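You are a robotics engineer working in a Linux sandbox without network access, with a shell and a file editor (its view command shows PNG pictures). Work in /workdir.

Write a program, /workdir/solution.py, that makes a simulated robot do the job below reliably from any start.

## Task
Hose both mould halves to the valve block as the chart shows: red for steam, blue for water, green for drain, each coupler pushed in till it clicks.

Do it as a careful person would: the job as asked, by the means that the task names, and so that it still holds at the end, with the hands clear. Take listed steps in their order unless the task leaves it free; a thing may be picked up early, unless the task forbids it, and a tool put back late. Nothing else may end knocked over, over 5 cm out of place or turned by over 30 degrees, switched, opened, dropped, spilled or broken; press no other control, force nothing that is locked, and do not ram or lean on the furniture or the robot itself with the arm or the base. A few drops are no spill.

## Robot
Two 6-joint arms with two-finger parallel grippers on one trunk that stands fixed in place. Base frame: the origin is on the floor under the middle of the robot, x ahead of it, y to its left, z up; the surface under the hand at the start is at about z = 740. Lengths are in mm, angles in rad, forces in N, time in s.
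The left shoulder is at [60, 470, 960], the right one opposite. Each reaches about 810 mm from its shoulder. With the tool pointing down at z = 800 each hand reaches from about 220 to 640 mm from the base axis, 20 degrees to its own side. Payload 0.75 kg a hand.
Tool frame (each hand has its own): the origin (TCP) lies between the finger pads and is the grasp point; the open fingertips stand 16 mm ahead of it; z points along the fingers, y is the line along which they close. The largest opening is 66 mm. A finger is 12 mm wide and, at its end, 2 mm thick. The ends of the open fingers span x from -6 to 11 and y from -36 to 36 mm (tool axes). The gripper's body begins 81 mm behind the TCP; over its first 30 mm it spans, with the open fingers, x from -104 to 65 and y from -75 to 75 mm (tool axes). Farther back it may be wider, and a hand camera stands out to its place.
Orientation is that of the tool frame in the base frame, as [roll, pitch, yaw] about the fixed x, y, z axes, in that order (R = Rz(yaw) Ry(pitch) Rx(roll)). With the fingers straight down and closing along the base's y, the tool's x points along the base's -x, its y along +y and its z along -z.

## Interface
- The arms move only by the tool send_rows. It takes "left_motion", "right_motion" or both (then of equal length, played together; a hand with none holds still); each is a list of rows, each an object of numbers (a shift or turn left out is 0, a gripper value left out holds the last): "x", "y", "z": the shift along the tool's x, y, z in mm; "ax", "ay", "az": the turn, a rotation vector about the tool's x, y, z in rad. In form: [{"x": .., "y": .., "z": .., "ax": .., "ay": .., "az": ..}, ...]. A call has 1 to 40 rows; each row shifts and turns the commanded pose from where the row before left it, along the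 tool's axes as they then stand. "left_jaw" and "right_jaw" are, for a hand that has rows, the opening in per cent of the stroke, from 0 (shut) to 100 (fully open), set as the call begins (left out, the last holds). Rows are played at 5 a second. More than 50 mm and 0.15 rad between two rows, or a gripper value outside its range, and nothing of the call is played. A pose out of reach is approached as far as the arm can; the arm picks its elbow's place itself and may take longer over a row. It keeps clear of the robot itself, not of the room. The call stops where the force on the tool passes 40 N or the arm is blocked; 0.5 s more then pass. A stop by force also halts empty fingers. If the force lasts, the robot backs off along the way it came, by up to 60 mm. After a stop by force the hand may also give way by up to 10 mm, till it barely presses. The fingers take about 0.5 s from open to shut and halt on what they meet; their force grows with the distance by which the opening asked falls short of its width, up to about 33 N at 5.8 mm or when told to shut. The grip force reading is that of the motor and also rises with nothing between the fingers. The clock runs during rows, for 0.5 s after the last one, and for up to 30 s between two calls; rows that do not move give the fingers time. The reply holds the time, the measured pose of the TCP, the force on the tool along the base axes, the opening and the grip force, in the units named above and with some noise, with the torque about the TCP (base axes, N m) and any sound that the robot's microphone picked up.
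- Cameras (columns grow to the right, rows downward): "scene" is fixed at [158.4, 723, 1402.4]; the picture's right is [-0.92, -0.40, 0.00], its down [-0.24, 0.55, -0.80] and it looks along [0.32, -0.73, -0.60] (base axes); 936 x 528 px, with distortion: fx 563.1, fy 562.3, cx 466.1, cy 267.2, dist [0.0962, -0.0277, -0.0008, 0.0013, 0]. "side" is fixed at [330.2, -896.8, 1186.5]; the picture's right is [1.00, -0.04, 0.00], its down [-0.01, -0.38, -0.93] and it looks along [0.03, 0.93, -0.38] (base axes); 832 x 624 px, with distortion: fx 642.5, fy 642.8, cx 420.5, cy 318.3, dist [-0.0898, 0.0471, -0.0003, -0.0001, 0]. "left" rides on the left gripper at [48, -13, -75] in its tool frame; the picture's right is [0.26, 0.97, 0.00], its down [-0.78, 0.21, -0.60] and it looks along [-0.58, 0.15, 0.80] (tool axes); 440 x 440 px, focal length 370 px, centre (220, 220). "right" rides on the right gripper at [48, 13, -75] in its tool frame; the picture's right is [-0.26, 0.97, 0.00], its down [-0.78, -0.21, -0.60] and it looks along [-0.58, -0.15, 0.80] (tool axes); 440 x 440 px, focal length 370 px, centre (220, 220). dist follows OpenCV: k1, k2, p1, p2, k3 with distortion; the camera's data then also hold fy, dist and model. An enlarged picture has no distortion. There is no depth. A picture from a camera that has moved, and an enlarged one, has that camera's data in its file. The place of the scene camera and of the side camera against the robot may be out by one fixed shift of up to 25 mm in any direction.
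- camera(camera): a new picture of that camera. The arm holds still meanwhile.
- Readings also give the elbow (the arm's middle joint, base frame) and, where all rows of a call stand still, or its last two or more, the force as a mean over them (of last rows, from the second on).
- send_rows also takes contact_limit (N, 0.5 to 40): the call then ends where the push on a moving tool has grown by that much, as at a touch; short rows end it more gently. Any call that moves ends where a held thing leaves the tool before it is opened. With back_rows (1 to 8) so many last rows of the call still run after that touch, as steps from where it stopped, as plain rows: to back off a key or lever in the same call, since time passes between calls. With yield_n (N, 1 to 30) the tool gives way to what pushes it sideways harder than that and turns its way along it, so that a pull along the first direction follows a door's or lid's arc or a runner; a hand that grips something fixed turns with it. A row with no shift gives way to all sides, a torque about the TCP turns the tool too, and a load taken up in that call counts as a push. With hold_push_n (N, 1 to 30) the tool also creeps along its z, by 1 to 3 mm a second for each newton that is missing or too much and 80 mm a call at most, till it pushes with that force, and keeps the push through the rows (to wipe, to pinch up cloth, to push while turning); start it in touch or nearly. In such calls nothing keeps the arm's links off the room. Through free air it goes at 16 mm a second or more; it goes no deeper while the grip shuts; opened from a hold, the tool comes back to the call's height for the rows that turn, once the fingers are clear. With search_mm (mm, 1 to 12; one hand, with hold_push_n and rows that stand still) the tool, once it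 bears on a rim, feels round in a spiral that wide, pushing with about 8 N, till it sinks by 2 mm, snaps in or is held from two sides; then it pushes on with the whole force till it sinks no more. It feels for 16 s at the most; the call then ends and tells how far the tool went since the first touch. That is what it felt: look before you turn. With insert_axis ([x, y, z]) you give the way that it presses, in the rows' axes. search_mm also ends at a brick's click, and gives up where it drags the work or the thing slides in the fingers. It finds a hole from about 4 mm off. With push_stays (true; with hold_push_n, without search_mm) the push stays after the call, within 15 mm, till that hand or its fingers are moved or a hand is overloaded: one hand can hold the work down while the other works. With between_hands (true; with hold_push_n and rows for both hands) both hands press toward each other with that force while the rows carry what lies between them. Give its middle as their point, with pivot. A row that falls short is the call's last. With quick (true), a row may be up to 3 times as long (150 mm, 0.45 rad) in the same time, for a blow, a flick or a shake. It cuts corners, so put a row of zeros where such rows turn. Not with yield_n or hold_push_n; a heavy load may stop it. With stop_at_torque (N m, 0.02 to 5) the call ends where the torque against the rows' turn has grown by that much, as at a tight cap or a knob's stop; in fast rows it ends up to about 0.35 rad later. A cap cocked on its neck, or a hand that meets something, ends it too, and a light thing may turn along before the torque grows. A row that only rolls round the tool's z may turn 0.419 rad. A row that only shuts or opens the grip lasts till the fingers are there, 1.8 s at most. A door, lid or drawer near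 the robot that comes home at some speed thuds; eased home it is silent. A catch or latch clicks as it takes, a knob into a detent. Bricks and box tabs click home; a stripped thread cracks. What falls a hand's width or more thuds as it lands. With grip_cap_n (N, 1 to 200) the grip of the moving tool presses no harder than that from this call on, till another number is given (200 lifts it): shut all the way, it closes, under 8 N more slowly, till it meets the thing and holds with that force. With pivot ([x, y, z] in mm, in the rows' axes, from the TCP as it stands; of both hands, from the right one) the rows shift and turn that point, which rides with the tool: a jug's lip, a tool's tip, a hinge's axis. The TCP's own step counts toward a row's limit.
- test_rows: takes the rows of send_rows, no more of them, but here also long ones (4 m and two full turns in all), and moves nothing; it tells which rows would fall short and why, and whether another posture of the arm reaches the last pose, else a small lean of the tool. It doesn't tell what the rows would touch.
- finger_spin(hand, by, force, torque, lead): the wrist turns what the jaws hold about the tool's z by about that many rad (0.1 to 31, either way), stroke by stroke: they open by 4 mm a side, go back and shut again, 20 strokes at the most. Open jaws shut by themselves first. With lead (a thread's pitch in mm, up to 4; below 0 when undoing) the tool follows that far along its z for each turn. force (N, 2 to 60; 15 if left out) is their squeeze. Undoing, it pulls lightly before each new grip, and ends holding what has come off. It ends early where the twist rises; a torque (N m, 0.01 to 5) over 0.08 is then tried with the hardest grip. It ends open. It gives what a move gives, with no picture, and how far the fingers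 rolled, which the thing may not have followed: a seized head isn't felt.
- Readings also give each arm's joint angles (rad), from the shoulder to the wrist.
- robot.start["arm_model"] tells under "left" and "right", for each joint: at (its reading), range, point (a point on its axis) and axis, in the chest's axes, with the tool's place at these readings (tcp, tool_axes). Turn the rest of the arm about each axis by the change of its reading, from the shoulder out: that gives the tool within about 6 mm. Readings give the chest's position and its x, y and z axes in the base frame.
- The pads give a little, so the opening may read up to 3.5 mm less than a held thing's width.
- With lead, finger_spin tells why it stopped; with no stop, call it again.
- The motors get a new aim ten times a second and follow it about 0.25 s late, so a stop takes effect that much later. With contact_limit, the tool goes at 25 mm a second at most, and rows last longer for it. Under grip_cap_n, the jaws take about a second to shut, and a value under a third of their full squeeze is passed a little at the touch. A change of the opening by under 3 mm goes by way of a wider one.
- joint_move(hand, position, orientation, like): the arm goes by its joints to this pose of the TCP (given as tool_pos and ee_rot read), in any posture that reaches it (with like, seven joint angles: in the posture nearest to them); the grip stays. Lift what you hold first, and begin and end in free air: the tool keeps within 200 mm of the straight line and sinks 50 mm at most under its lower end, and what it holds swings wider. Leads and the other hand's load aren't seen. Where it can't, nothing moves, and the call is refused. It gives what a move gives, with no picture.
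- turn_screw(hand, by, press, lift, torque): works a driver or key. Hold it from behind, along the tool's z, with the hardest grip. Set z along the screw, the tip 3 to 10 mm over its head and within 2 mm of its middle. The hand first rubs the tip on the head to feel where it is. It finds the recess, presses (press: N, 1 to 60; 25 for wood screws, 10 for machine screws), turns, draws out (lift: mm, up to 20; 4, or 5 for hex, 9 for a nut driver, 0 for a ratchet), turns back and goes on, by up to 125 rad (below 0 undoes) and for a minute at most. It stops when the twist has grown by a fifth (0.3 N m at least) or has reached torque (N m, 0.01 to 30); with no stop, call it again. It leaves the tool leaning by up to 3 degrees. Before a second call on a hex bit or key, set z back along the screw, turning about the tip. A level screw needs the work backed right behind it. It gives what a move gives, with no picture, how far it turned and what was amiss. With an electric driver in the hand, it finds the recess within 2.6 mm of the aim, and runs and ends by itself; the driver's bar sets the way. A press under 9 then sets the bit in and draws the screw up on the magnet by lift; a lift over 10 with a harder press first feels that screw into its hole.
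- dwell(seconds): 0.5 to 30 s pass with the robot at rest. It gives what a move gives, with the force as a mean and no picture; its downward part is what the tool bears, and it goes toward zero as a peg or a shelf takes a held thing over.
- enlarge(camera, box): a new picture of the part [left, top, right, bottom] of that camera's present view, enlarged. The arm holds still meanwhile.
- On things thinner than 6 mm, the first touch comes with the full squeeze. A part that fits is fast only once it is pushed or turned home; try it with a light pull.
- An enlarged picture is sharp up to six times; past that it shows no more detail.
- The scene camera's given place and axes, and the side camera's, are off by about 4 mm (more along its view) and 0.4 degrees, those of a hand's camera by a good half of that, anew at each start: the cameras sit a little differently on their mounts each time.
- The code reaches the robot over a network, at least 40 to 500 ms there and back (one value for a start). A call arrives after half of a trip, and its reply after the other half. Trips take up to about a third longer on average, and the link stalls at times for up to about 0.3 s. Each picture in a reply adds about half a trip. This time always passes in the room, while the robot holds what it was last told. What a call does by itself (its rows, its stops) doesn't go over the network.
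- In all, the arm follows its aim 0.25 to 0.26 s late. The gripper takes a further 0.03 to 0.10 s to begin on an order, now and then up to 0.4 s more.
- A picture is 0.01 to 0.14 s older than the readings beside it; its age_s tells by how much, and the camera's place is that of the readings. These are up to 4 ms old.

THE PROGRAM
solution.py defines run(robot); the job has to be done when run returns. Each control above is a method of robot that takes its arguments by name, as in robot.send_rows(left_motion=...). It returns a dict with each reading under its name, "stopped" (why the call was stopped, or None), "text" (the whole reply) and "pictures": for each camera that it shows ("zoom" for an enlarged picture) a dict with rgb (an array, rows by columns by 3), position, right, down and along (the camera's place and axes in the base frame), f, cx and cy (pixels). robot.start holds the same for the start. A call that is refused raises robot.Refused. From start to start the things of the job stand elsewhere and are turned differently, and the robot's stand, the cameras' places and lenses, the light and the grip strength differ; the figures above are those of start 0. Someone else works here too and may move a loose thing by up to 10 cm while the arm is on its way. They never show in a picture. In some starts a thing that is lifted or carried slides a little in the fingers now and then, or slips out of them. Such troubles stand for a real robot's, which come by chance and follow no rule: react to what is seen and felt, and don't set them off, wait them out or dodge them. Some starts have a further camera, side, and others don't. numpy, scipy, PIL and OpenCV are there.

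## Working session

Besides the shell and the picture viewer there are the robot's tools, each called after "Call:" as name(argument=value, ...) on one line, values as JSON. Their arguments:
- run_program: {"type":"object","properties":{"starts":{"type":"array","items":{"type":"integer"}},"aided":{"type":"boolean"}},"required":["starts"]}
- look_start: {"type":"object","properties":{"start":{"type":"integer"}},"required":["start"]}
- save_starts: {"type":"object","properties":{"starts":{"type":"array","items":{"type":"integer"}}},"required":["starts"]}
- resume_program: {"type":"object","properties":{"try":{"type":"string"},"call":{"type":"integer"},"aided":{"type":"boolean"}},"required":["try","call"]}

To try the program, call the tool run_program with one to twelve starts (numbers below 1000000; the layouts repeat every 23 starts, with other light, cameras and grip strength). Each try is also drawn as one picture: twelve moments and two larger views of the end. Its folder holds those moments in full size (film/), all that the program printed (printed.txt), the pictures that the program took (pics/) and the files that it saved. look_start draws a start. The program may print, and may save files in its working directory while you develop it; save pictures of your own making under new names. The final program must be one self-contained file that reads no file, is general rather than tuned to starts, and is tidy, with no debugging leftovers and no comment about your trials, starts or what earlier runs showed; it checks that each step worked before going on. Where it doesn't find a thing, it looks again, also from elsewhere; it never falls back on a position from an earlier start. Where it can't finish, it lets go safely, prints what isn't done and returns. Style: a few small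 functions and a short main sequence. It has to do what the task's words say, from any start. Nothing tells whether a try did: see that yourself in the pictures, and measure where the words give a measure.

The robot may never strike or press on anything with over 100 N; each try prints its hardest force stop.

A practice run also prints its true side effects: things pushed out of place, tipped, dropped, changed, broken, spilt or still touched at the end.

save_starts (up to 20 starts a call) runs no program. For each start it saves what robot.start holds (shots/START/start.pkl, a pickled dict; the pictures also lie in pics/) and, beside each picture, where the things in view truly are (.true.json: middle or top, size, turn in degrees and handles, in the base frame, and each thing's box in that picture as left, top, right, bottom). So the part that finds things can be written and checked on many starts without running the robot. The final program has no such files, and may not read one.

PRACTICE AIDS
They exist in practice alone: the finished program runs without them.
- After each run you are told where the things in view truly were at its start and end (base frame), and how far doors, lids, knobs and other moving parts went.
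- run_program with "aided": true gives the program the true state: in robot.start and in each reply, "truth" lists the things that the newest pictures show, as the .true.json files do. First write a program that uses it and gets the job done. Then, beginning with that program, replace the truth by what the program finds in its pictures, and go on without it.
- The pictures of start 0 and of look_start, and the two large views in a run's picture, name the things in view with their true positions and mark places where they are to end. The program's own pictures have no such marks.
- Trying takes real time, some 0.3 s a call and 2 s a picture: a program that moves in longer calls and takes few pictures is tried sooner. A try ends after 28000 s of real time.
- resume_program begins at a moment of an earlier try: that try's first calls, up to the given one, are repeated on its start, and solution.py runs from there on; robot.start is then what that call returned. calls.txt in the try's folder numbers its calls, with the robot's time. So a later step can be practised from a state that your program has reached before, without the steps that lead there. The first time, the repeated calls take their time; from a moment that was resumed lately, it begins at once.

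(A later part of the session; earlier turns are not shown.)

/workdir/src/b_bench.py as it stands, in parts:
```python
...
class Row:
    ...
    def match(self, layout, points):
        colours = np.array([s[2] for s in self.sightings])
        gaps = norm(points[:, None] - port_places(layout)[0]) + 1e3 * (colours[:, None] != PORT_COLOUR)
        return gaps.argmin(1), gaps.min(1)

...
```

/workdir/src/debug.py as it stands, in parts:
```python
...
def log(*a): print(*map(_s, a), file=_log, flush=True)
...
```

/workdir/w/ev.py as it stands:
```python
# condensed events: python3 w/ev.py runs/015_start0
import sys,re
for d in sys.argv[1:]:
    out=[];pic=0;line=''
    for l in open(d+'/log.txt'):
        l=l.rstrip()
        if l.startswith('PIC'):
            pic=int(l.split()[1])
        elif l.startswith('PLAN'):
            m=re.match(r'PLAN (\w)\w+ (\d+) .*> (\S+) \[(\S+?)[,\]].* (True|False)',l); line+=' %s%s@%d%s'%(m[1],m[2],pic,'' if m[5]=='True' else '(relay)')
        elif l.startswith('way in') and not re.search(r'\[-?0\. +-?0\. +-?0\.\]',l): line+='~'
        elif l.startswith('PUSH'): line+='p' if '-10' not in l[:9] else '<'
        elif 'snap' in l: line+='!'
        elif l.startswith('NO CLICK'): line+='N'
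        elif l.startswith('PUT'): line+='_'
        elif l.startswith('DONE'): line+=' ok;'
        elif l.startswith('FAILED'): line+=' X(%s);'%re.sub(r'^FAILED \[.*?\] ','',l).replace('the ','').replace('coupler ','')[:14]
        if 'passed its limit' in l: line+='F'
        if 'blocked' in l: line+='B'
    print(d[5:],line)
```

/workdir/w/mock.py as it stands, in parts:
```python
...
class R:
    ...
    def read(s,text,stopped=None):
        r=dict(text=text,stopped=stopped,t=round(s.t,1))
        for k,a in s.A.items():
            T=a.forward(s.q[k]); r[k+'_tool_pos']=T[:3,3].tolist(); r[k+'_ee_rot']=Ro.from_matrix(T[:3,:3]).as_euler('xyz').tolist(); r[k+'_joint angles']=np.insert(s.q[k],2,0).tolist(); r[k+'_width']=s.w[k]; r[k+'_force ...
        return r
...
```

Call:
run_program(starts=[0,1,2,3,4,5,6,7,8,10,12,20])

```text
start 0: the program ran to its end; ended at 726 s after 621 calls; force stops 2, the hardest at 45 N; side effects: none; picture: runs/019_start0/film.png
truly, at the start (base frame, mm): green hose middle [367.0, 251.0, 752.0]; green coupler middle [428.0, 351.0, 749.0], turned -47.0 degrees; green coupler middle [466.0, 316.0, 750.0], turned -40.0 degrees; red hose middle [320.0, 234.0, 749.0]; red coupler middle [438.0, 214.0, 750.0], turned -117.0 degrees; red coupler middle [409.0, 156.0, 749.0], turned -112.0 degrees; blue hose middle [317.0, -11.0, 745.0]; blue coupler middle [416.0, 57.0, 749.0], turned -73.0 degrees; blue coupler middle [437.0, -11.0, 749.0], turned -73.0 degrees; green hose middle [342.0, -106.0, 745.0]; green coupler middle [457.0, -70.0, 749.0], turned -90.0 degrees; green coupler middle [457.0, -142.0, 749.0], turned -90.0 degrees; blue hose middle [273.0, -248.0, 745.0]; blue coupler middle [369.0, -176.0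, 749.0], turned -70.0 degrees; blue coupler middle [393.0, -244.0, 749.0], turned -70.0 degrees; red hose middle [362.0, -413.0, 745.0]
truly, at the end (base frame, mm): green hose middle [398.0, 96.0, 771.0]; green coupler middle [506.0, 189.0, 780.0], turned -88.0 degrees; green coupler middle [506.0, 6.0, 780.0], turned -91.0 degrees; red hose middle [398.0, 195.0, 763.0]; red coupler middle [506.0, 289.0, 780.0], turned -88.0 degrees; red coupler middle [503.0, 98.0, 779.0], turned -91.0 degrees; blue hose middle [398.0, 145.0, 768.0]; blue coupler middle [506.0, 239.0, 780.0], turned -88.0 degrees; blue coupler middle [506.0, 53.0, 780.0], turned -92.0 degrees; green hose middle [400.0, -233.0, 764.0]; green coupler middle [506.0, -139.0, 780.0], turned -88.0 degrees; green coupler middle [506.0, -329.0, 780.0], turned -92.0 degrees; blue hose middle [400.0, -187.0, 762.0]; blue coupler middle [506.0, -93.0, 780.0], turned -88.0 degrees; blue coupler middle [506.0, -279.0, 780.0], turned -92.0 degrees; red hose middle [398.0, -139.0, 773.0]
[5] the move was stopped: stopped in; [5] the fingers closed on 11 mm, whi; [5] the fingers did not close on the; [5] the move was stopped: stopped in;

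start 1: the program ran to its end; ended at 753 s after 641 calls; force stops 2, the hardest at 45 N; side effects: none; picture: runs/019_start1/film.png
truly, at the start (base frame, mm): green hose middle [403.0, 380.0, 745.0]; green coupler middle [521.0, 403.0, 749.0], turned -96.0 degrees; green coupler middle [514.0, 332.0, 749.0], turned -96.0 degrees; red hose middle [384.0, 288.0, 745.0]; red coupler middle [504.0, 282.0, 749.0], turned -110.0 degrees; red coupler middle [480.0, 215.0, 749.0], turned -110.0 degrees; blue hose middle [368.0, 141.0, 745.0]; blue coupler middle [486.0, 166.0, 749.0], turned -95.0 degrees; blue coupler middle [479.0, 94.0, 749.0], turned -95.0 degrees; green hose middle [362.0, -21.0, 745.0]; green coupler middle [479.0, 10.0, 749.0], turned -93.0 degrees; green coupler middle [475.0, -62.0, 749.0], turned -92.0 degrees; blue hose middle [311.0, -184.0, 745.0]; blue coupler middle [429.0, -161.0, 749.0], turned -96.0 degrees; blue coupler middle [422.0, -232.0, 749.0], turned -96.0 degrees; red hose middle [354.0, -318.0, 745.0]
truly, at the end (base frame, mm): green hose middle [448.0, 148.0, 770.0]; green coupler middle [556.0, 240.0, 780.0], turned -88.0 degrees; green coupler middle [556.0, 57.0, 780.0], turned -92.0 degrees; red hose middle [449.0, 243.0, 763.0]; red coupler middle [555.0, 339.0, 780.0], turned -88.0 degrees; red coupler middle [556.0, 149.0, 779.0], turned -91.0 degrees; blue hose middle [448.0, 197.0, 766.0]; blue coupler middle [555.0, 289.0, 780.0], turned -88.0 degrees; blue coupler middle [554.0, 103.0, 780.0], turned -91.0 degrees; green hose middle [450.0, -183.0, 765.0]; green coupler middle [556.0, -89.0, 780.0], turned -87.0 degrees; green coupler middle [556.0, -279.0, 780.0], turned -92.0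 degrees; blue hose middle [450.0, -137.0, 763.0]; blue coupler middle [556.0, -42.0, 780.0], turned -89.0 degrees; blue coupler middle [556.0, -229.0, 779.0], turned -91.0 degrees; red hose middle [447.0, -88.0, 775.0]
[5] the move was stopped: stopped in; [5] the move was stopped: stopped in; [9] the fingers did not close on the;

start 2: the program ran to its end; ended at 878 s after 679 calls; force stops 0; side effects: none; picture: runs/019_start2/film.png
truly, at the start (base frame, mm): green hose middle [295.0, 344.0, 749.0]; green coupler middle [407.0, 382.0, 749.0], turned -89.0 degrees; green coupler middle [412.0, 319.0, 749.0], turned -85.0 degrees; red hose middle [275.0, 275.0, 748.0]; red coupler middle [387.0, 245.0, 750.0], turned -123.0 degrees; red coupler middle [361.0, 188.0, 749.0], turned -120.0 degrees; blue hose middle [267.0, 20.0, 748.0]; blue coupler middle [362.0, 95.0, 749.0], turned -68.0 degrees; blue coupler middle [382.0, 40.0, 750.0], turned -62.0 degrees; green hose middle [345.0, -23.0, 745.0]; green coupler middle [465.0, -12.0, 749.0], turned -102.0 degrees; green coupler middle [451.0, -82.0, 749.0], turned -102.0 degrees; blue hose middle [262.0, -197.0, 745.0]; blue coupler middle [382.0, -182.0, 749.0], turned -100.0 degrees; blue coupler middle [369.0, -253.0, 749.0], turned -100.0 degrees; red hose middle [332.0, -349.0, 745.0]
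truly, at the end (base frame, mm): green hose middle [398.0, 108.0, 780.0]; green coupler middle [506.0, 7.0, 780.0], turned 88.0 degrees; green coupler middle [506.0, 190.0, 780.0], turned 91.0 degrees; red hose middle [399.0, 195.0, 770.0]; red coupler middle [506.0, 99.0, 780.0], turned 88.0 degrees; red coupler middle [506.0, 290.0, 780.0], turned 91.0 degrees; blue hose middle [398.0, 147.0, 771.0]; blue coupler middle [506.0, 240.0, 780.0], turned -88.0 degrees; blue coupler middle [506.0, 53.0, 780.0], turned -92.0 degrees; green hose middle [400.0, -233.0, 765.0]; green coupler middle [506.0, -138.0, 780.0], turned -89.0 degrees; green coupler middle [506.0, -329.0, 780.0], turned -91.0 degrees; blue hose middle [400.0, -188.0, 762.0]; blue coupler middle [506.0, -92.0, 780.0], turned -89.0 degrees; blue coupler middle [506.0, -279.0, 779.0], turned -91.0 degrees; red hose middle [398.0, -138.0, 771.0]
[9] the fingers did not close on the; [9] the fingers did not close on the;

start 3: the program ran to its end; ended at 1064 s after 836 calls; force stops 1, the hardest at 46 N; side effects: none; picture: runs/019_start3/film.png
truly, at the start (base frame, mm): green hose middle [385.0, 454.0, 745.0]; green coupler middle [503.0, 429.0, 749.0], turned -120.0 degrees; green coupler middle [467.0, 366.0, 749.0], turned -120.0 degrees; red hose middle [343.0, 137.0, 745.0]; red coupler middle [445.0, 202.0, 749.0], turned -75.0 degrees; red coupler middle [464.0, 132.0, 749.0], turned -75.0 degrees; blue hose middle [334.0, -29.0, 745.0]; blue coupler middle [394.0, 76.0, 749.0], turned -47.0 degrees; blue coupler middle [442.0, 25.0, 749.0], turned -46.0 degrees; green hose middle [345.0, -49.0, 753.0]; green coupler middle [458.0, -75.0, 750.0], turned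 -118.0 degrees; green coupler middle [447.0, -99.0, 750.0], turned -99.0 degrees; blue hose middle [350.0, -294.0, 745.0]; blue coupler middle [439.0, -213.0, 749.0], turned -65.0 degrees; blue coupler middle [469.0, -279.0, 749.0], turned -65.0 degrees; red hose middle [331.0, -420.0, 745.0]
truly, at the end (base frame, mm): green hose middle [398.0, 99.0, 771.0]; green coupler middle [506.0, 189.0, 780.0], turned -88.0 degrees; green coupler middle [506.0, 7.0, 780.0], turned -93.0 degrees; red hose middle [400.0, 194.0, 765.0]; red coupler middle [506.0, 289.0, 780.0], turned -88.0 degrees; red coupler middle [506.0, 99.0, 780.0], turned -92.0 degrees; blue hose middle [397.0, 147.0, 768.0]; blue coupler middle [506.0, 239.0, 780.0], turned -88.0 degrees; blue coupler middle [504.0, 53.0, 780.0], turned -91.0 degrees; green hose middle [208.0, -140.0, 747.0]; green coupler middle [120.0, -204.0, 737.0], turned 117.0 degrees; green coupler middle [157.0, -239.0, 750.0], turned 164.0 degrees; blue hose middle [399.0, -185.0, 764.0]; blue coupler middle [506.0, -93.0, 780.0], turned -88.0 degrees; blue coupler middle [506.0, -279.0, 780.0], turned -91.0 degrees; red hose middle [397.0, -138.0, 770.0]
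[8, 11] no free coupler is to be seen; [8, 11] no free coupler is to be seen; [8, 11] no free coupler is to be seen; [8, 11] no free coupler is to be seen; [8, 11] no free coupler is to be seen; [8, 11] no free coupler is to be seen; [5] the fingers did not close on the; [5] the move was stopped: stopped in; [8, 11] no free coupler is to be seen; [8, 11] no free coupler is to be seen; [8, 11] no free coupler is to be seen; [8, 11] no free coupler is to be seen; [8, 11] no free coupler is to be seen; [8, 11] no free coupler is to be seen; Not done: green at valve to B.
Not done: green at mould B.

start 4: the program ran to its end; ended at 731 s after 607 calls; force stops 0; side effects: none; picture: runs/019_start4/film.png
truly, at the start (base frame, mm): green hose middle [307.0, 491.0, 745.0]; green coupler middle [421.0, 530.0, 749.0], turned -89.0 degrees; green coupler middle [423.0, 458.0, 749.0], turned -88.0 degrees; red hose middle [362.0, 367.0, 745.0]; red coupler middle [472.0, 416.0, 749.0], turned -83.0 degrees; red coupler middle [480.0, 345.0, 749.0], turned -83.0 degrees; blue hose middle [399.0, 181.0, 745.0]; blue coupler middle [507.0, 234.0, 749.0], turned -81.0 degrees; blue coupler middle [518.0, 163.0, 749.0], turned -81.0 degrees; green hose middle [342.0, 74.0, 745.0]; green coupler middle [457.0, 104.0, 749.0], turned -92.0 degrees; green coupler middle [456.0, 33.0, 749.0], turned -93.0 degrees; blue hose middle [399.0, -38.0, 745.0]; blue coupler middle [518.0, -59.0, 749.0], turned -118.0 degrees; blue coupler middle [484.0, -123.0, 749.0], turned -117.0 degrees; red hose middle [382.0, -259.0, 745.0]
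truly, at the end (base frame, mm): green hose middle [448.0, 248.0, 772.0]; green coupler middle [556.0, 340.0, 780.0], turned -88.0 degrees; green coupler middle [556.0, 157.0, 780.0], turned -91.0 degrees; red hose middle [449.0, 344.0, 766.0]; red coupler middle [556.0, 440.0, 780.0], turned -88.0 degrees; red coupler middle [556.0, 249.0, 780.0], turned -91.0 degrees; blue hose middle [449.0, 297.0, 768.0]; blue coupler middle [556.0, 390.0, 780.0], turned -88.0 degrees; blue coupler middle [556.0, 203.0, 780.0], turned -91.0 degrees; green hose middle [449.0, -84.0, 767.0]; green coupler middle [556.0, 11.0, 780.0], turned -87.0 degrees; green coupler middle [556.0, -179.0, 780.0], turned -92.0 degrees; blue hose middle [449.0, -36.0, 766.0]; blue coupler middle [555.0, 57.0, 780.0], turned -87.0 degrees; blue coupler middle [556.0, -129.0, 779.0], turned -91.0 degrees; red hose middle [448.0, 11.0, 773.0]
[6, 9] the coupler has slid in the fing;

start 5: the program ran to its end; ended at 1104 s after 757 calls; force stops 1, the hardest at 46 N; side effects: none; picture: runs/019_start5/film.png
truly, at the start (base frame, mm): green hose middle [318.0, 417.0, 745.0]; green coupler middle [435.0, 390.0, 749.0], turned -120.0 degrees; green coupler middle [399.0, 328.0, 749.0], turned -120.0 degrees; red hose middle [283.0, 165.0, 745.0]; red coupler middle [370.0, 248.0, 749.0], turned -64.0 degrees; red coupler middle [402.0, 184.0, 749.0], turned -64.0 degrees; blue hose middle [280.0, 69.0, 745.0]; blue coupler middle [388.0, 121.0, 749.0], turned -82.0 degrees; blue coupler middle [399.0, 49.0, 749.0], turned -82.0 degrees; green hose middle [272.0, -45.0, 745.0]; green coupler middle [386.0, -6.0, 749.0], turned -88.0 degrees; green coupler middle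 [388.0, -78.0, 749.0], turned -88.0 degrees; blue hose middle [270.0, -165.0, 745.0]; blue coupler middle [384.0, -126.0, 749.0], turned -88.0 degrees; blue coupler middle [386.0, -198.0, 749.0], turned -88.0 degrees; red hose middle [353.0, -304.0, 745.0]
truly, at the end (base frame, mm): green hose middle [402.0, 152.0, 775.0]; green coupler middle [506.0, 57.0, 780.0], turned -93.0 degrees; green coupler middle [506.0, 239.0, 780.0], turned 84.0 degrees; red hose middle [399.0, 244.0, 762.0]; red coupler middle [505.0, 339.0, 780.0], turned -88.0 degrees; red coupler middle [505.0, 149.0, 780.0], turned -91.0 degrees; blue hose middle [399.0, 195.0, 766.0]; blue coupler middle [506.0, 289.0, 780.0], turned -89.0 degrees; blue coupler middle [506.0, 103.0, 780.0], turned -92.0 degrees; green hose middle [399.0, -186.0, 767.0]; green coupler middle [506.0, -89.0, 780.0], turned -88.0 degrees; green coupler middle [506.0, -279.0, 780.0], turned -92.0 degrees; blue hose middle [400.0, -136.0, 762.0]; blue coupler middle [506.0, -43.0, 780.0], turned -88.0 degrees; blue coupler middle [506.0, -229.0, 780.0], turned -91.0 degrees; red hose middle [398.0, -88.0, 771.0]
[1] the move was stopped: stopped in; [2, 5] something is in the way of the f; [2, 5] the fingers did not close on the; [2, 5] the fingers closed on 23 mm, whi; [9] the fingers did not close on the; [9] the fingers did not close on the;

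start 6: the program ran to its end; ended at 1296 s after 1021 calls; force stops 5, the hardest at 48 N; side effects: none; picture: runs/019_start6/film.png
truly, at the start (base frame, mm): green hose middle [352.0, 516.0, 745.0]; green coupler middle [467.0, 480.0, 749.0], turned -125.0 degrees; green coupler middle [425.0, 421.0, 749.0], turned -125.0 degrees; red hose middle [322.0, 394.0, 753.0]; red coupler middle [428.0, 375.0, 751.0], turned 92.0 degrees; red coupler middle [425.0, 345.0, 750.0], turned 52.0 degrees; blue hose middle [331.0, 247.0, 745.0]; blue coupler middle [447.0, 223.0, 749.0], turned -119.0 degrees; blue coupler middle [415.0, 160.0, 749.0], turned -120.0 degrees; green hose middle [315.0, 34.0, 745.0]; green coupler middle [432.0, 64.0, 749.0], turned -92.0 degrees; green coupler middle [428.0, -8.0, 749.0], turned -92.0 degrees; blue hose middle [259.0, -114.0, 745.0]; blue coupler middle [379.0, -104.0, 749.0], turned -103.0 degrees; blue coupler middle [363.0, -174.0, 749.0], turned -103.0 degrees; red hose middle [432.0, -360.0, 745.0]
truly, at the end (base frame, mm): green hose middle [398.0, 197.0, 774.0]; green coupler middle [506.0, 289.0, 780.0], turned -88.0 degrees; green coupler middle [506.0, 107.0, 780.0], turned -91.0 degrees; red hose middle [400.0, 294.0, 768.0]; red coupler middle [506.0, 199.0, 780.0], turned 88.0 degrees; red coupler middle [506.0, 389.0, 780.0], turned 91.0 degrees; blue hose middle [398.0, 245.0, 771.0]; blue coupler middle [506.0, 339.0, 780.0], turned -89.0 degrees; blue coupler middle [506.0, 153.0, 780.0], turned -92.0 degrees; green hose middle [400.0, -122.0, 768.0]; green coupler middle [504.0, -38.0, 779.0], turned -91.0 degrees; green coupler middle [506.0, -229.0, 780.0], turned -92.0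 degrees; blue hose middle [398.0, -95.0, 769.0]; blue coupler middle [506.0, 7.0, 780.0], turned -87.0 degrees; blue coupler middle [504.0, -179.0, 779.0], turned -92.0 degrees; red hose middle [389.0, -77.0, 759.0]
[8, 11] the fingers closed on 14 mm, whi; [8] the hose is caught; [2] the fingers did not close on the; [2] the fingers did not close on the; [6, 9] the fingers closed on 0 mm, whic; [6] the hose is caught; [6] the port is out of reach with th; [6] the fingers did not close on the; [6] the fingers did not close on the; [6] the fingers closed on 0 mm, whic; [6] the fingers did not close on the; [6] the fingers did not close on the; [6] the move was stopped: stopped in; [6] the fingers did not close on the; [6] the move was stopped: stopped in; [6] something is in the way of the f; [6] the move was stopped: stopped in; [np.int64(7)] the move was stopped: stopped in; Not done: red at valve to B.

start 7: the program ran to its end; ended at 1009 s after 667 calls; force stops 0; side effects: none; picture: runs/019_start7/film.png
truly, at the start (base frame, mm): green hose middle [305.0, 534.0, 745.0]; green coupler middle [423.0, 559.0, 749.0], turned -95.0 degrees; green coupler middle [416.0, 487.0, 749.0], turned -95.0 degrees; red hose middle [362.0, 371.0, 745.0]; red coupler middle [458.0, 452.0, 749.0], turned -67.0 degrees; red coupler middle [482.0, 364.0, 749.0], turned -74.0 degrees; blue hose middle [423.0, 95.0, 764.0]; blue coupler middle [414.0, 203.0, 751.0], turned -159.0 degrees; blue coupler middle [447.0, 202.0, 751.0], turned 158.0 degrees; green hose middle [388.0, 220.0, 757.0]; green coupler middle [464.0, 146.0, 751.0], turned 62.0 degrees; green coupler middle [448.0, 124.0, 753.0], turned 14.0 degrees; blue hose middle [261.0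, -38.0, 745.0]; blue coupler middle [382.0, -40.0, 749.0], turned -108.0 degrees; blue coupler middle [359.0, -109.0, 749.0], turned -108.0 degrees; red hose middle [285.0, -229.0, 745.0]
truly, at the end (base frame, mm): green hose middle [398.0, 247.0, 771.0]; green coupler middle [506.0, 339.0, 780.0], turned -88.0 degrees; green coupler middle [506.0, 156.0, 780.0], turned -91.0 degrees; red hose middle [400.0, 342.0, 763.0]; red coupler middle [506.0, 439.0, 780.0], turned -88.0 degrees; red coupler middle [506.0, 249.0, 780.0], turned -92.0 degrees; blue hose middle [398.0, 296.0, 772.0]; blue coupler middle [506.0, 203.0, 780.0], turned 88.0 degrees; blue coupler middle [505.0, 389.0, 780.0], turned 92.0 degrees; green hose middle [399.0, -83.0, 773.0]; green coupler middle [506.0, -179.0, 780.0], turned 88.0 degrees; green coupler middle [506.0, 11.0, 780.0], turned 92.0 degrees; blue hose middle [399.0, -37.0, 765.0]; blue coupler middle [506.0, 57.0, 780.0], turned -88.0 degrees; blue coupler middle [506.0, -129.0, 780.0], turned -92.0 degrees; red hose middle [398.0, 10.0, 771.0]
[1, 4] the move was stopped: stopped in; [6, 9] the coupler has slid in the fing;

start 8: the program ran to its end; ended at 1106 s after 795 calls; force stops 0; side effects: none; picture: runs/019_start8/film.png
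truly, at the start (base frame, mm): green hose middle [308.0, 451.0, 745.0]; green coupler middle [404.0, 524.0, 749.0], turned -70.0 degrees; green coupler middle [429.0, 457.0, 749.0], turned -70.0 degrees; red hose middle [399.0, 314.0, 745.0]; red coupler middle [514.0, 349.0, 749.0], turned -90.0 degrees; red coupler middle [513.0, 277.0, 749.0], turned -90.0 degrees; blue hose middle [376.0, 203.0, 745.0]; blue coupler middle [496.0, 210.0, 749.0], turned -104.0 degrees; blue coupler middle [479.0, 140.0, 749.0], turned -104.0 degrees; green hose middle [348.0, 46.0, 745.0]; green coupler middle [464.0, 79.0, 749.0], turned -92.0 degrees; green coupler middle [462.0, 7.0, 749.0], turned -92.0 degrees; blue hose middle [364.0, -109.0, 745.0]; blue coupler middle [466.0, -44.0, 749.0], turned -75.0 degrees; blue coupler middle [485.0, -113.0, 749.0], turned -75.0 degrees; red hose middle [377.0, -239.0, 745.0]
truly, at the end (base frame, mm): green hose middle [452.0, 255.0, 771.0]; green coupler middle [556.0, 339.0, 780.0], turned -93.0 degrees; green coupler middle [556.0, 157.0, 780.0], turned 87.0 degrees; red hose middle [450.0, 344.0, 764.0]; red coupler middle [556.0, 439.0, 780.0], turned -88.0 degrees; red coupler middle [556.0, 249.0, 780.0], turned -91.0 degrees; blue hose middle [449.0, 296.0, 767.0]; blue coupler middle [556.0, 389.0, 780.0], turned -89.0 degrees; blue coupler middle [556.0, 203.0, 780.0], turned -92.0 degrees; green hose middle [449.0, -83.0, 766.0]; green coupler middle [556.0, 11.0, 779.0], turned -88.0 degrees; green coupler middle [556.0, -179.0, 780.0], turned -92.0 degrees; blue hose middle [450.0, -35.0, 762.0]; blue coupler middle [556.0, 57.0, 780.0], turned -88.0 degrees; blue coupler middle [556.0, -130.0, 779.0], turned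 -90.0 degrees; red hose middle [448.0, 11.0, 772.0]
[8, 11] the fingers did not close on the; [2] the coupler is not where it was; [2] the fingers did not close on the; [2] the fingers did not close on the; [2] the coupler is not where it was; [2] the fingers did not close on the; [2] the fingers did not close on the; [9] something is in the way of the f; [9] something is in the way of the f; [9] the fingers did not close on the;

start 10: the program ran to its end; ended at 992 s after 646 calls; force stops 3, the hardest at 47 N; side effects: none; picture: runs/019_start10/film.png
truly, at the start (base frame, mm): green hose middle [482.0, 466.0, 745.0]; green coupler middle [600.0, 489.0, 749.0], turned -96.0 degrees; green coupler middle [592.0, 418.0, 749.0], turned -96.0 degrees; red hose middle [345.0, 184.0, 749.0]; red coupler middle [446.0, 244.0, 749.0], turned -75.0 degrees; red coupler middle [463.0, 192.0, 750.0], turned -70.0 degrees; blue hose middle [372.0, 108.0, 748.0]; blue coupler middle [489.0, 97.0, 750.0], turned -112.0 degrees; blue coupler middle [475.0, 53.0, 749.0], turned -102.0 degrees; green hose middle [319.0, -15.0, 745.0]; green coupler middle [438.0, 3.0, 749.0], turned -99.0 degrees; green coupler middle [427.0, -68.0, 749.0], turned -98.0 degrees; blue hose middle [287.0, -200.0, 745.0]; blue coupler middle [379.0, -123.0, 749.0], turned -67.0 degrees; blue coupler middle [407.0, -189.0, 749.0], turned -67.0 degrees; red hose middle [316.0, -298.0, 745.0]
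truly, at the end (base frame, mm): green hose middle [448.0, 149.0, 771.0]; green coupler middle [556.0, 239.0, 780.0], turned -88.0 degrees; green coupler middle [556.0, 57.0, 780.0], turned -92.0 degrees; red hose middle [450.0, 243.0, 763.0]; red coupler middle [556.0, 339.0, 780.0], turned -89.0 degrees; red coupler middle [556.0, 149.0, 780.0], turned -92.0 degrees; blue hose middle [447.0, 196.0, 769.0]; blue coupler middle [554.0, 289.0, 780.0], turned -88.0 degrees; blue coupler middle [554.0, 103.0, 780.0], turned -92.0 degrees; green hose middle [450.0, -183.0, 766.0]; green coupler middle [556.0, -89.0, 780.0], turned -88.0 degrees; green coupler middle [556.0, -279.0, 780.0], turned -92.0 degrees; blue hose middle [448.0, -137.0, 763.0]; blue coupler middle [554.0, -43.0, 780.0], turned -88.0 degrees; blue coupler middle [556.0, -229.0, 780.0], turned -92.0 degrees; red hose middle [449.0, -94.0, 776.0]
[11] the fingers did not close on the; [5] the move was stopped: stopped in; [5] the move was stopped: stopped in; [9] the move was stopped: stopped in;

start 12: the program ran to its end; ended at 1013 s after 693 calls; force stops 1, the hardest at 40 N; side effects: none; picture: runs/019_start12/film.png
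truly, at the start (base frame, mm): green hose middle [387.0, 450.0, 745.0]; green coupler middle [469.0, 539.0, 749.0], turned -60.0 degrees; green coupler middle [505.0, 476.0, 749.0], turned -60.0 degrees; red hose middle [288.0, 322.0, 745.0]; red coupler middle [394.0, 378.0, 749.0], turned -80.0 degrees; red coupler middle [407.0, 307.0, 749.0], turned -80.0 degrees; blue hose middle [377.0, 130.0, 745.0]; blue coupler middle [415.0, 249.0, 749.0], turned -36.0 degrees; blue coupler middle [491.0, 182.0, 750.0], turned -48.0 degrees; green hose middle [436.0, 192.0, 764.0]; green coupler middle [519.0, 130.0, 750.0], turned 65.0 degrees; green coupler middle [506.0, 102.0, 751.0], turned 23.0 degrees; blue hose middle [279.0, -67.0, 745.0]; blue coupler middle [391.0, -23.0, 749.0], turned -86.0 degrees; blue coupler middle [397.0, -94.0, 749.0], turned -86.0 degrees; red hose middle [305.0, -262.0, 745.0]
truly, at the end (base frame, mm): green hose middle [448.0, 248.0, 769.0]; green coupler middle [556.0, 339.0, 780.0], turned -88.0 degrees; green coupler middle [556.0, 156.0, 780.0], turned -91.0 degrees; red hose middle [450.0, 344.0, 765.0]; red coupler middle [556.0, 439.0, 780.0], turned -88.0 degrees; red coupler middle [556.0, 249.0, 780.0], turned -92.0 degrees; blue hose middle [449.0, 296.0, 767.0]; blue coupler middle [556.0, 390.0, 780.0], turned -89.0 degrees; blue coupler middle [556.0, 202.0, 779.0], turned -91.0 degrees; green hose middle [449.0, -83.0, 770.0]; green coupler middle [556.0, -179.0, 780.0], turned 89.0 degrees; green coupler middle [556.0, 11.0, 780.0], turned 92.0 degrees; blue hose middle [449.0, -35.0, 766.0]; blue coupler middle [556.0, 57.0, 780.0], turned -87.0 degrees; blue coupler middle [556.0, -129.0, 779.0], turned -91.0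 degrees; red hose middle [448.0, 11.0, 773.0]
[7, 10] the fingers closed on 11 mm, whi; [6, 9] the fingers did not close on the; [9] the fingers did not close on the; [9] the fingers did not close on the; [9] something is in the way of the f; [9] the fingers did not close on the; [9] the fingers did not close on the; [9] something is in the way of the f; [9] the fingers did not close on the; [9] the fingers did not close on the; [9] something is in the way of the f; [9] the fingers did not close on the; [9] the fingers did not close on the;

start 20: the program ran to its end; ended at 733 s after 592 calls; force stops 1, the hardest at 40 N; side effects: none; picture: runs/019_start20/film.png
truly, at the start (base frame, mm): green hose middle [403.0, 301.0, 745.0]; green coupler middle [481.0, 394.0, 750.0], turned -57.0 degrees; green coupler middle [520.0, 330.0, 749.0], turned -58.0 degrees; red hose middle [350.0, 331.0, 752.0]; red coupler middle [472.0, 339.0, 751.0], turned -106.0 degrees; red coupler middle [447.0, 253.0, 751.0], turned -112.0 degrees; blue hose middle [398.0, 123.0, 745.0]; blue coupler middle [519.0, 148.0, 749.0], turned -94.0 degrees; blue coupler middle [506.0, 76.0, 749.0], turned -93.0 degrees; green hose middle [321.0, 53.0, 745.0]; green coupler middle [438.0, 21.0, 749.0], turned -122.0 degrees; green coupler middle [398.0, -39.0, 749.0], turned -123.0 degrees; blue hose middle [358.0, -235.0, 745.0]; blue coupler middle [432.0, -140.0, 749.0], turned -55.0 degrees; blue coupler middle [473.0, -199.0, 749.0], turned -55.0 degrees; red hose middle [369.0, -432.0, 745.0]
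truly, at the end (base frame, mm): green hose middle [448.0, 144.0, 769.0]; green coupler middle [556.0, 239.0, 780.0], turned -88.0 degrees; green coupler middle [556.0, 57.0, 780.0], turned -91.0 degrees; red hose middle [450.0, 244.0, 764.0]; red coupler middle [556.0, 340.0, 780.0], turned -88.0 degrees; red coupler middle [556.0, 149.0, 779.0], turned -91.0 degrees; blue hose middle [448.0, 197.0, 765.0]; blue coupler middle [556.0, 289.0, 780.0], turned -87.0 degrees; blue coupler middle [555.0, 103.0, 780.0], turned -92.0 degrees; green hose middle [449.0, -183.0, 767.0]; green coupler middle [556.0, -89.0, 780.0], turned -88.0 degrees; green coupler middle [556.0, -279.0, 780.0], turned -91.0 degrees; blue hose middle [449.0, -135.0, 765.0]; blue coupler middle [556.0, -42.0, 779.0], turned -88.0 degrees; blue coupler middle [556.0, -229.0, 780.0], turned -91.0 degrees; red hose middle [450.0, -88.0, 782.0]
[5] the move was stopped: stopped in;
```

```bash
cd /workdir && cp -r src w/src_019 && python3 - <<'EOF'
s=open('w/ev.py').read()
s=s.replace("""        elif l.startswith('PLAN'):
            m=re.match(r'PLAN (\\w)\\w+ (\\d+) .*> (\\S+) \\[(\\S+?)[,\\]].* (True|False)',l); line+=' %s%s@%d%s'%(m[1],m[2],pic,'' if m[5]=='True' else '(relay)')
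""","""        elif l.startswith('PLAN'):
            m=re.match(r'PLAN (\\w)\\w+ (\\d+) .*> (\\S+) \\[(\\S+?)[,\\]].* (True|False)',l); line+=' %s%s@%d%s'%(m[1],m[2],pic,'' if m[5]=='True' else '(relay)')
        elif l.startswith('HOSE GRIP'): line+='L'+l.split()[-1][:-3]
        elif l.startswith('RESYNC'): line+='R'
        elif l.startswith('GAVE'): line+='G'
        elif l.startswith('BARE'): line+=' BARE'+l.split()[1]
""")
s=s.replace("        if 'blocked' in l","        if 'heard: pop' in l: line+='POP'\n        if 'out of reach,' in l: line+='O'\n        if 'blocked' in l").replace("if 'passed its limit' in l:","if 'passed its limit' in l and l[1]==' ':")
open('w/ev.py','w').write(s)
EOF
python3 w/ev.py runs/019_start{0,1,2,3,4,5,6,7,8,10,12,20}
```

```text
019_start0  l0@1L196 l3@7pp! ok; l0@12L70 l0@17pp! ok; l1@22L189 l4@28pp! ok; l1@33pp! ok; r7@38L210 r7@46~pp! ok; r10@52pp! ok; r11@57L203 r8@64pp! ok; r11@70ppp! ok; l5@75L189 l2@83ppp! ok; l5@89L112 l5@95L63FR X(move was stopp); l5@99~ X(fingers closed); l5@102L77 X(fingers did no); l5@105L70FR X(move was stopp); l5@108~pp! ok; r6@113L196 r6@119pp! ok; r9@125L49 r9@130~pp! ok;
019_start1  l0@1L196 l0@7pp! ok; l3@12~ppp! ok; l1@18L196 l1@24pp! ok; l4@29pp! ok; r7@34L210 r10@42pp! ok; r7@47L49 r7@52L49 r7@57ppp! ok; r11@62L196 r8@68pp! ok; r11@73pp! ok; l5@79L196 l2@85pp! ok; l5@90L77FR X(move was stopp); l5@94L98FR X(move was stopp); l5@97~pp! ok; r6@102L196 r6@108L196 r6@114 r6@115pNpRp!BR ok; r9@123L21 X(fingers did no); r9@128L28 r9@133~pp! ok;
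019_start2  l3@1L126 l0@14L112 l3@22~pp! ok; l0@30ppp! ok; l1@35L224 l1@43L175 l4@48pp! ok; l1@53L77 l1@58~pp! ok; r7@63L224 r10@72~pp! ok; r7@83~pp! ok; r11@88L196 r11@94ppp! ok; r8@99pp! ok; l5@104L147 l2@112L189 l5@117~pp! ok; l2@122L98 l2@127~pp! ok; r6@132L203 r6@138pp! ok; r9@145L84 X(fingers did no); r9@150L84 X(fingers did no); r9@155~ppp! ok;
019_start3  l0@1L189 l0@7pp! ok; l3@12pp! ok; l1@17L119 l4@26L126 l1@38pp! ok; l4@46pp! ok; r7@51L196 r7@59pp! ok; r10@64pp! ok; X(no free is to ); X(no free is to ); X(no free is to ); X(no free is to ); X(no free is to ); X(no free is to ); l5@129L196 l2@135 l2@136pp! ok; l5@141L91 X(fingers did no); l5@145L91FR X(move was stopp); l5@148~pp! ok; r6@153L196 r6@159pp! ok; r9@164pp! ok; l11@177(relay)L63 X(no free is to ); X(no free is to ); X(no free is to ); X(no free is to ); X(no free is to ); X(no free is to );
019_start4  l3@1L196 l0@7ppp! ok; l3@12~pp! ok; l1@17L196 l1@23ppp! ok; l4@28pp! ok; r10@33L196 r7@39pp! ok; r10@44pp! ok; r11@50L196 r11@56pp! ok; r8@61pRp!BR ok; l5@66L196 l2@72L196 l2@78ppp! ok; l5@83pp! ok; r6@88(relay)L196 l6@94_ X(has slid in fi); l6@98L196 l6@104Rppp! ok; r9@109L28 r9@114L42 r9@121~pp! ok;
019_start5  l0@1L196 l0@9pp! ok; l3@14pp! ok; l1@19L210 l4@27~pp! ok; l1@33L49 l1@38L49FR X(move was stopp); l1@43 l1@44~ppp! ok; r7@49L231 r10@57L182 r7@62pp! ok; r10@67pp! ok; r11@72L196 r8@78L196 r11@85pp! ok; r8@90pp! ok; l5@96L196 l5@103~ X(something is i); l5@108L203 X(fingers did no); l5@114L203 l2@122 X(fingers closed); l2@125L203 l5@131L210 l5@139~pp! ok; l2@146L63 l2@151 l2@152pp! ok; r6@157L196 r6@163pp! ok; r9@168L56 X(fingers did no); r9@171L63 X(fingers did no); r9@174~ppp! ok;
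019_start6  l3@1L196 l3@9pp! ok; l0@14ppp! ok; l1@19L189 l4@25pp! ok; l1@30pp! ok; r7@35L217 r10@43~pp! ok; r7@51~pp! ok; r11@56L189 r8@64L168 r11@71 X(fingers closed); r11@75L196 r8@83L203 r11@91~ppp! ok; r8@96L56 r8@101L49 X(hose is caught); r8@104~pp! ok; l5@109L196 l5@115pp! ok; l2@122L91 X(fingers did no); l2@127L91 X(fingers did no); l2@132~pp! ok; r6@137L196 l6@145L203 r6@153~ X(fingers closed); r6@157L196 r9@164~pp! ok; l6@169L98FR X(hose is caught); l6@172L63 r6@177~_ X(port is out of); r6@181L126 X(fingers did no); r6@184L119 X(fingers did no); r6@189~ X(fingers closed); r6@192L133 X(fingers did no); r6@195L56 X(fingers did no); r6@198~FR X(move was stopp); r6@201L140 X(fingers did no); r6@204L56FPOPR X(move was stopp); BARE8 r8@211L49 r8@216pp! ok; l6@221~ X(something is i); l6@224L119FPOPR X(move was stopp); BARE7 r7@231L49 r7@238L49FR X(move was stopp); r7@241pp! ok;
019_start7  l3@1L196 l0@7L217 l3@15pp! ok; l0@22pppp! ok; l1@27L189R X(move was stopp); l1@31L189 l4@37pp! ok; l1@42ppp! ok; l7@47L217 r10@55~pp! ok; l7@62L49 l7@67pp! ok; r11@72L196 r11@78pp! ok; r8@83pp! ok; l5@88L210 l5@96L189 l5@101pp! ok; l2@106pp! ok; r6@111(relay)L217 r9@119~_ X(has slid in fi); l6@126L182 l6@133L175 r9@138pp! ok; l6@144pp! ok;
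019_start8  l0@1L196 l0@7ppp! ok; l3@12pp! ok; l1@17L196 l1@23L196 l4@29ppp! ok; l1@34ppp! ok; l7@39L196 l7@45pp! ok; r10@50pp! ok; r11@55L196 r11@61L196 X(fingers did no); r11@65pp! ok; r8@70pp! ok; l5@75L196 l2@81L196 l5@88~pp! ok; l2@95L49 l2@100 X(is not where i); l2@102L56 X(fingers did no); l2@105L77 X(fingers did no); l2@108 X(is not where i); l2@110L98 X(fingers did no); l2@113L91 X(fingers did no); r6@116(relay)L196 l6@122Rppp! ok; r9@127L28 r9@134L42 r9@141~ X(something is i); r9@144L35 r9@151L42 r9@158~ X(something is i); r9@161L112 X(fingers did no); r9@164L42 r9@169~pp! ok; l2@174 l2@175~pp! ok;
019_start10  l0@1L189 l0@7pp! ok; l3@12pp! ok; l1@17L196 l1@23pp! ok; l4@28L28 l4@33L49 l4@38pp! ok; r7@43L196 r7@49~pp! ok; r10@54pp! ok; r11@59L210 r11@67L196 r8@72pp! ok; r11@77L91 X(fingers did no); r11@80L21 r11@85pp! ok; l5@90L196 l2@96pp! ok; l5@102L91FR X(move was stopp); l5@105L98FR X(move was stopp); l5@108~pp! ok; r6@113L196 r6@119pp! ok; r9@124L63FR X(move was stopp); r9@127L91 r9@132~ppp! ok;
019_start12  l0@1L203 l0@9ppp! ok; l3@14pp! ok; l1@21L196 l4@27ppp! ok; l1@32ppp! ok; l7@37L217 r7@46~FR X(fingers closed); r7@49L196 r7@57~pp! ok; r10@62pp! ok; l8@67L196 r11@73pp! ok; r8@78pp! ok; l5@83L196 l5@89pp! ok; l2@94pp! ok; r6@99(relay)L189 l6@106L196 X(fingers did no); l6@111~pp! ok; r9@116L21 X(fingers did no); r9@121L105 X(fingers did no); r9@124~ X(something is i); r9@127L133 X(fingers did no); r9@130L105 X(fingers did no); r9@133~ X(something is i); r9@136L126 X(fingers did no); r9@139L126 X(fingers did no); r9@142~ X(something is i); r9@145L140 X(fingers did no); r9@148L98 X(fingers did no); r9@151~pp! ok;
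019_start20  l3@1L196 l0@7ppp! ok; l3@12~ppp! ok; l1@19L196 l1@25pp! ok; l4@30pp! ok; r7@35L196 r7@41pp! ok; r10@46pp! ok; r11@51L203 r8@57L189 r8@63pp! ok; r11@68pp! ok; l5@74L196 l5@80L196 l2@86pp! ok; l5@92L77FR X(move was stopp); l5@95L126 l5@100pp! ok; r6@105L196 r6@111L196 r9@117pp! ok; r6@123pp! ok;
```

```bash
cd /workdir && for s in 0 1 2 3 4 5 6 7 8 10 12 20; do echo -n "$s: "; grep "^CHECK" runs/019_start$s/log.txt | tail -12 | sed -E 's/^CHECK ([0-9]+) (\S+) (\S+) (\S+) .*q(\S+)>/\1:\2,\3,q\5/' | sort -n | tr '\n' ' '; echo; done
```

```text
0: 0:0.57,0.90,q0.48 1:0.42,0.84,q0.41 2:0.55,1.04,q0.48 3:4.19,4.37,q0.49 4:0.75,0.80,q0.42 5:0.46,0.55,q0.53 6:0.02,-0.01,q0.48 7:0.28,-0.03,q0.49 8:0.40,0.07,q0.56 9:0.05,-0.08,q0.49 10:0.67,0.52,q0.48 11:0.25,0.12,q0.53 
1: 0:1.81,2.06,q0.51 1:1.42,1.60,q0.52 2:0.46,0.70,q0.58 3:1.16,1.14,q0.51 4:3.30,3.26,q0.53 5:0.36,0.26,q0.58 6:0.41,0.37,q0.41 7:0.52,0.47,q0.36 8:0.70,0.66,q0.52 9:0.39,0.39,q0.52 10:0.97,1.00,q0.46 11:0.56,0.63,q0.52 
2: 0:0.85,1.03,q0.58 1:0.76,0.97,q0.58 2:0.49,0.71,q0.59 3:0.58,0.58,q0.56 4:0.68,0.76,q0.57 5:0.70,0.83,q0.59 6:0.21,0.81,q0.52 7:0.55,0.92,q0.49 8:0.51,0.87,q0.56 9:0.31,0.60,q0.56 10:0.99,1.19,q0.53 11:0.30,0.47,q0.54 
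3: 
4: 0:0.21,-0.04,q0.49 1:0.50,0.28,q0.52 2:0.70,0.61,q0.52 3:0.54,0.43,q0.52 4:0.38,0.22,q0.48 5:0.29,0.14,q0.56 6:0.49,0.45,q0.43 7:1.45,1.44,q0.47 8:1.83,1.86,q0.52 9:0.25,0.14,q0.47 10:1.15,1.00,q0.47 11:0.42,0.26,q0.56 
5: 0:1.74,2.13,q0.51 1:0.66,0.99,q0.46 2:0.30,0.64,q0.51 3:2.46,2.91,q0.53 4:0.75,0.96,q0.42 5:0.62,0.63,q0.48 6:0.45,0.43,q0.48 7:0.68,0.90,q0.51 8:0.66,1.14,q0.52 9:0.42,0.23,q0.53 10:0.80,0.67,q0.53 11:0.36,0.37,q0.53 
6: 0:0.43,0.81,q0.51 1:0.89,1.24,q0.48 2:0.47,0.88,q0.57 3:0.83,1.07,q0.51 4:0.47,0.67,q0.49 5:0.33,0.52,q0.56 8:0.50,0.92,q0.51 9:0.50,0.93,q0.53 10:2.62,3.07,q0.52 10:2.66,3.01,q0.53 11:0.73,1.14,q0.54 11:0.86,1.33,q0.54 
7: 0:0.37,0.32,q0.56 1:1.23,1.23,q0.57 2:0.82,0.85,q0.58 3:0.50,0.56,q0.57 4:0.13,0.15,q0.51 5:0.37,0.44,q0.56 6:0.49,0.69,q0.56 7:0.83,0.98,q0.57 8:0.99,1.24,q0.57 9:0.16,0.10,q0.52 10:0.49,0.45,q0.56 11:0.32,0.25,q0.56 
8: 0:0.33,0.25,q0.51 1:-0.01,-0.10,q0.49 2:0.12,0.09,q0.56 3:0.60,0.79,q0.52 4:0.38,0.50,q0.51 5:0.72,0.85,q0.53 6:1.20,1.49,q0.43 7:0.48,0.77,q0.41 8:1.64,1.93,q0.51 9:0.37,0.69,q0.51 10:1.48,1.75,q0.51 11:0.68,1.02,q0.58 
10: 0:0.35,0.20,q0.52 1:2.81,2.74,q0.57 2:0.20,0.19,q0.57 3:0.77,0.92,q0.54 4:2.10,2.24,q0.59 5:0.51,0.75,q0.59 6:0.03,-0.19,q0.42 7:2.51,2.24,q0.41 8:0.30,0.12,q0.44 9:0.53,0.40,q0.53 10:0.45,0.22,q0.51 11:0.37,0.11,q0.54 
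12: 0:0.37,0.54,q0.51 1:0.22,0.36,q0.48 2:0.27,0.44,q0.54 3:0.55,0.78,q0.49 4:0.96,1.14,q0.51 5:0.34,0.48,q0.57 6:0.72,1.06,q0.44 7:1.11,1.41,q0.42 8:1.43,1.72,q0.49 9:-0.11,-0.15,q0.54 10:1.14,1.01,q0.51 11:0.28,0.11,q0.54 
20: 0:0.17,-0.22,q0.49 1:0.35,-0.03,q0.47 2:0.51,0.18,q0.48 3:1.15,0.30,q0.49 4:1.85,1.09,q0.46 5:-0.14,-0.81,q0.51 6:-0.66,-1.10,q0.42 7:0.42,-0.05,q0.36 8:-0.00,-0.52,q0.44 9:0.17,0.10,q0.49 10:0.44,0.25,q0.49 11:0.36,0.17,q0.53 
```

```bash
cd /workdir && cat > w/push.py <<'EOF'
import sys,re
for d in sys.argv[1:]:
    L=open(d+'/log.txt').read().split('\n'); chk={}
    for l in L:
        if l.startswith('CHECK'): w=l.split(); chk[int(w[1])]=float(w[2])
    cur=''
    for i,l in enumerate(L):
        if l.startswith('PUSH'):
            F=re.search(r'F \[ *(\S+)',L[i+1]); t=next((x for x in L[i+1:i+5] if x.startswith('   tip')),None)
            cur+=' %s:F%.0f d%s%s'%(l.split()[1][:-3],-float(F[1]),re.search(r'\[ *(\S+)',t)[1][:4] if t else '?','!' if 'snap' in L[i+1] else '')
        if l.startswith('   grip'): cur='grip %s %s'%tuple(l.split()[1:3])
        if l.startswith('DONE'):
            p=int(l.split()[1]); print(d[9:],p,cur,'-> out',chk.get(p), '<<<' if chk.get(p,0)>1.7 else '')
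EOF
python3 w/push.py runs/019_start{0,1,10,5}; python3 w/push.py runs/019_start{2,4,6,7,8,12,20} | grep '<<<'
```

```text
start0 3 grip 4.98 8.51 15:F20 d9.23 22:F20 d15.2! -> out 4.19 <<<
start0 0 grip 4.98 8.43 15:F14 d7.7 22:F10 d13.7! -> out 0.57 
start0 4 grip 5.42 7.32 15:F19 d8.9 22:F23 d15.! -> out 0.75 
start0 1 grip 5.23 7.12 15:F18 d8.46 22:F17 d14.3! -> out 0.42 
start0 7 grip 2.76 8.47 15:F21 d9.95 22:F21 d15.8! -> out 0.28 
start0 10 grip 6.01 8.47 15:F15 d9. 22:F10 d15.1! -> out 0.67 
start0 8 grip 5.55 7.66 15:F15 d9.23 22:F17 d14.3! -> out 0.4 
start0 11 grip 3.06 8.82 15:F12 d8.05 22:F12 d12.4 27:F16 d15.7! -> out 0.25 
start0 2 grip 2.64 7.75 15:F11 d9.07 22:F16 d13.3 27:F19 d17.1! -> out 0.55 
start0 5 grip 3.06 10.26 15:F12 d10.5 22:F22 d16.0! -> out 0.46 
start0 6 grip 5.32 8.46 15:F22 d8.86 22:F21 d13.8! -> out 0.02 
start0 9 grip 4.11 8.09 15:F13 d9.6 22:F14 d15.3! -> out 0.05 
start1 0 grip 6.08 9.14 15:F15 d8.2 22:F17 d13.7! -> out 1.81 <<<
start1 3 grip 5.70 7.64 15:F23 d7.97 22:F20 d11.7 27:F23 d17.6! -> out 1.16 
start1 1 grip 3.09 7.53 15:F17 d8.88 22:F13 d14.5! -> out 1.42 
start1 4 grip 1.87 9.58 15:F19 d8.27 22:F19 d14.4! -> out 3.3 <<<
start1 10 grip 4.84 9.60 15:F19 d9.05 22:F16 d14.7! -> out 0.97 
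start1 7 grip 7.08 10.09 15:F19 d8.73 22:F22 d13.3 27:F31 d16.7! -> out 0.52 
start1 8 grip 3.81 8.34 15:F23 d9.49 22:F23 d15.0! -> out 0.7 
start1 11 grip 0.37 11.15 15:F16 d10.1 22:F15 d16.2! -> out 0.56 
start1 2 grip 2.62 6.51 15:F20 d9.38 22:F15 d15.0! -> out 0.46 
start1 5 grip -3.37 11.17 15:F15 d10.4 22:F22 d16.5! -> out 0.36 
start1 6 grip 1.90 8.03 15:F4 d10.3 22:F1 d16.6! -> out 0.41 
start1 9 grip 3.89 9.10 15:F16 d8.17 22:F13 d14.6! -> out 0.39 
start10 0 grip 3.88 8.04 15:F17 d9.75 22:F16 d15.7! -> out 0.35 
start10 3 grip 4.50 8.39 15:F19 d9.36 22:F17 d14.9! -> out 0.77 
start10 1 grip 3.88 7.82 15:F14 d9.53 22:F17 d15.9! -> out 2.81 <<<
start10 4 grip 3.31 8.46 15:F19 d8.49 22:F21 d14.0! -> out 2.1 <<<
start10 7 grip 2.33 9.97 15:F25 d10.1 22:F23 d16.0! -> out 2.51 <<<
start10 10 grip 2.98 9.51 15:F17 d9.53 22:F18 d15.1! -> out 0.45 
start10 8 grip 5.80 8.62 15:F23 d9.14 22:F22 d14.3! -> out 0.3 
start10 11 grip 1.27 10.33 15:F12 d9.84 22:F13 d16.4! -> out 0.37 
start10 2 grip 3.86 8.06 15:F14 d9.92 22:F14 d16.3! -> out 0.2 
start10 5 grip -5.45 8.44 15:F22 d9.87 22:F23 d15.3! -> out 0.51 
start10 6 grip 3.06 6.10 15:F22 d9.8 22:F24 d14.9! -> out 0.03 
start10 9 grip 6.75 6.03 15:F16 d8.2 22:F20 d12.5 27:F26 d16.6! -> out 0.53 
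start5 0 grip 6.33 9.57 15:F15 d8.26 22:F12 d13.6! -> out 1.74 <<<
start5 3 grip 3.96 8.42 15:F14 d9.63 22:F16 d15.3! -> out 2.46 <<<
start5 4 grip 3.89 8.68 15:F14 d8.55 22:F17 d14.9! -> out 0.75 
start5 1 grip 4.60 5.59 15:F17 d8.27 22:F16 d12.1 27:F17 d16.7! -> out 0.66 
start5 7 grip 2.02 9.06 15:F19 d10.4 22:F22 d16.9! -> out 0.68 
start5 10 grip 2.36 8.61 15:F16 d8.9 22:F12 d15.8! -> out 0.8 
start5 11 grip 4.57 12.35 15:F14 d9.47 22:F16 d15.5! -> out 0.36 
start5 8 grip -0.68 11.30 15:F15 d11. 22:F17 d17.3! -> out 0.66 
start5 5 grip 6.03 10.38 15:F16 d8.48 22:F19 d14.5! -> out 0.62 
start5 2 grip 4.73 7.01 15:F14 d9.68 22:F13 d15.9! -> out 0.3 
start5 6 grip 3.79 8.32 15:F17 d10.2 22:F22 d16.8! -> out 0.45 
start5 9 grip 6.16 8.04 15:F15 d8.85 22:F14 d14.1 27:F19 d18.4! -> out 0.42 
start4 8 grip 5.86 5.57 15:F11 d9.64 22:F-1 d18.3! -> out 1.83 <<<
start6 10 grip 4.81 11.42 15:F15 d8.78 22:F15 d15.7! -> out 2.62 <<<
start6 7 grip 2.98 11.71 15:F22 d9.94 22:F18 d15.9! -> out 2.97 <<<
start6 7 grip 4.37 8.29 15:F24 d8.68 22:F24 d14.9! -> out 2.97 <<<
start20 4 grip 5.20 9.69 15:F20 d8.92 22:F20 d14.6! -> out 1.85 <<<
```

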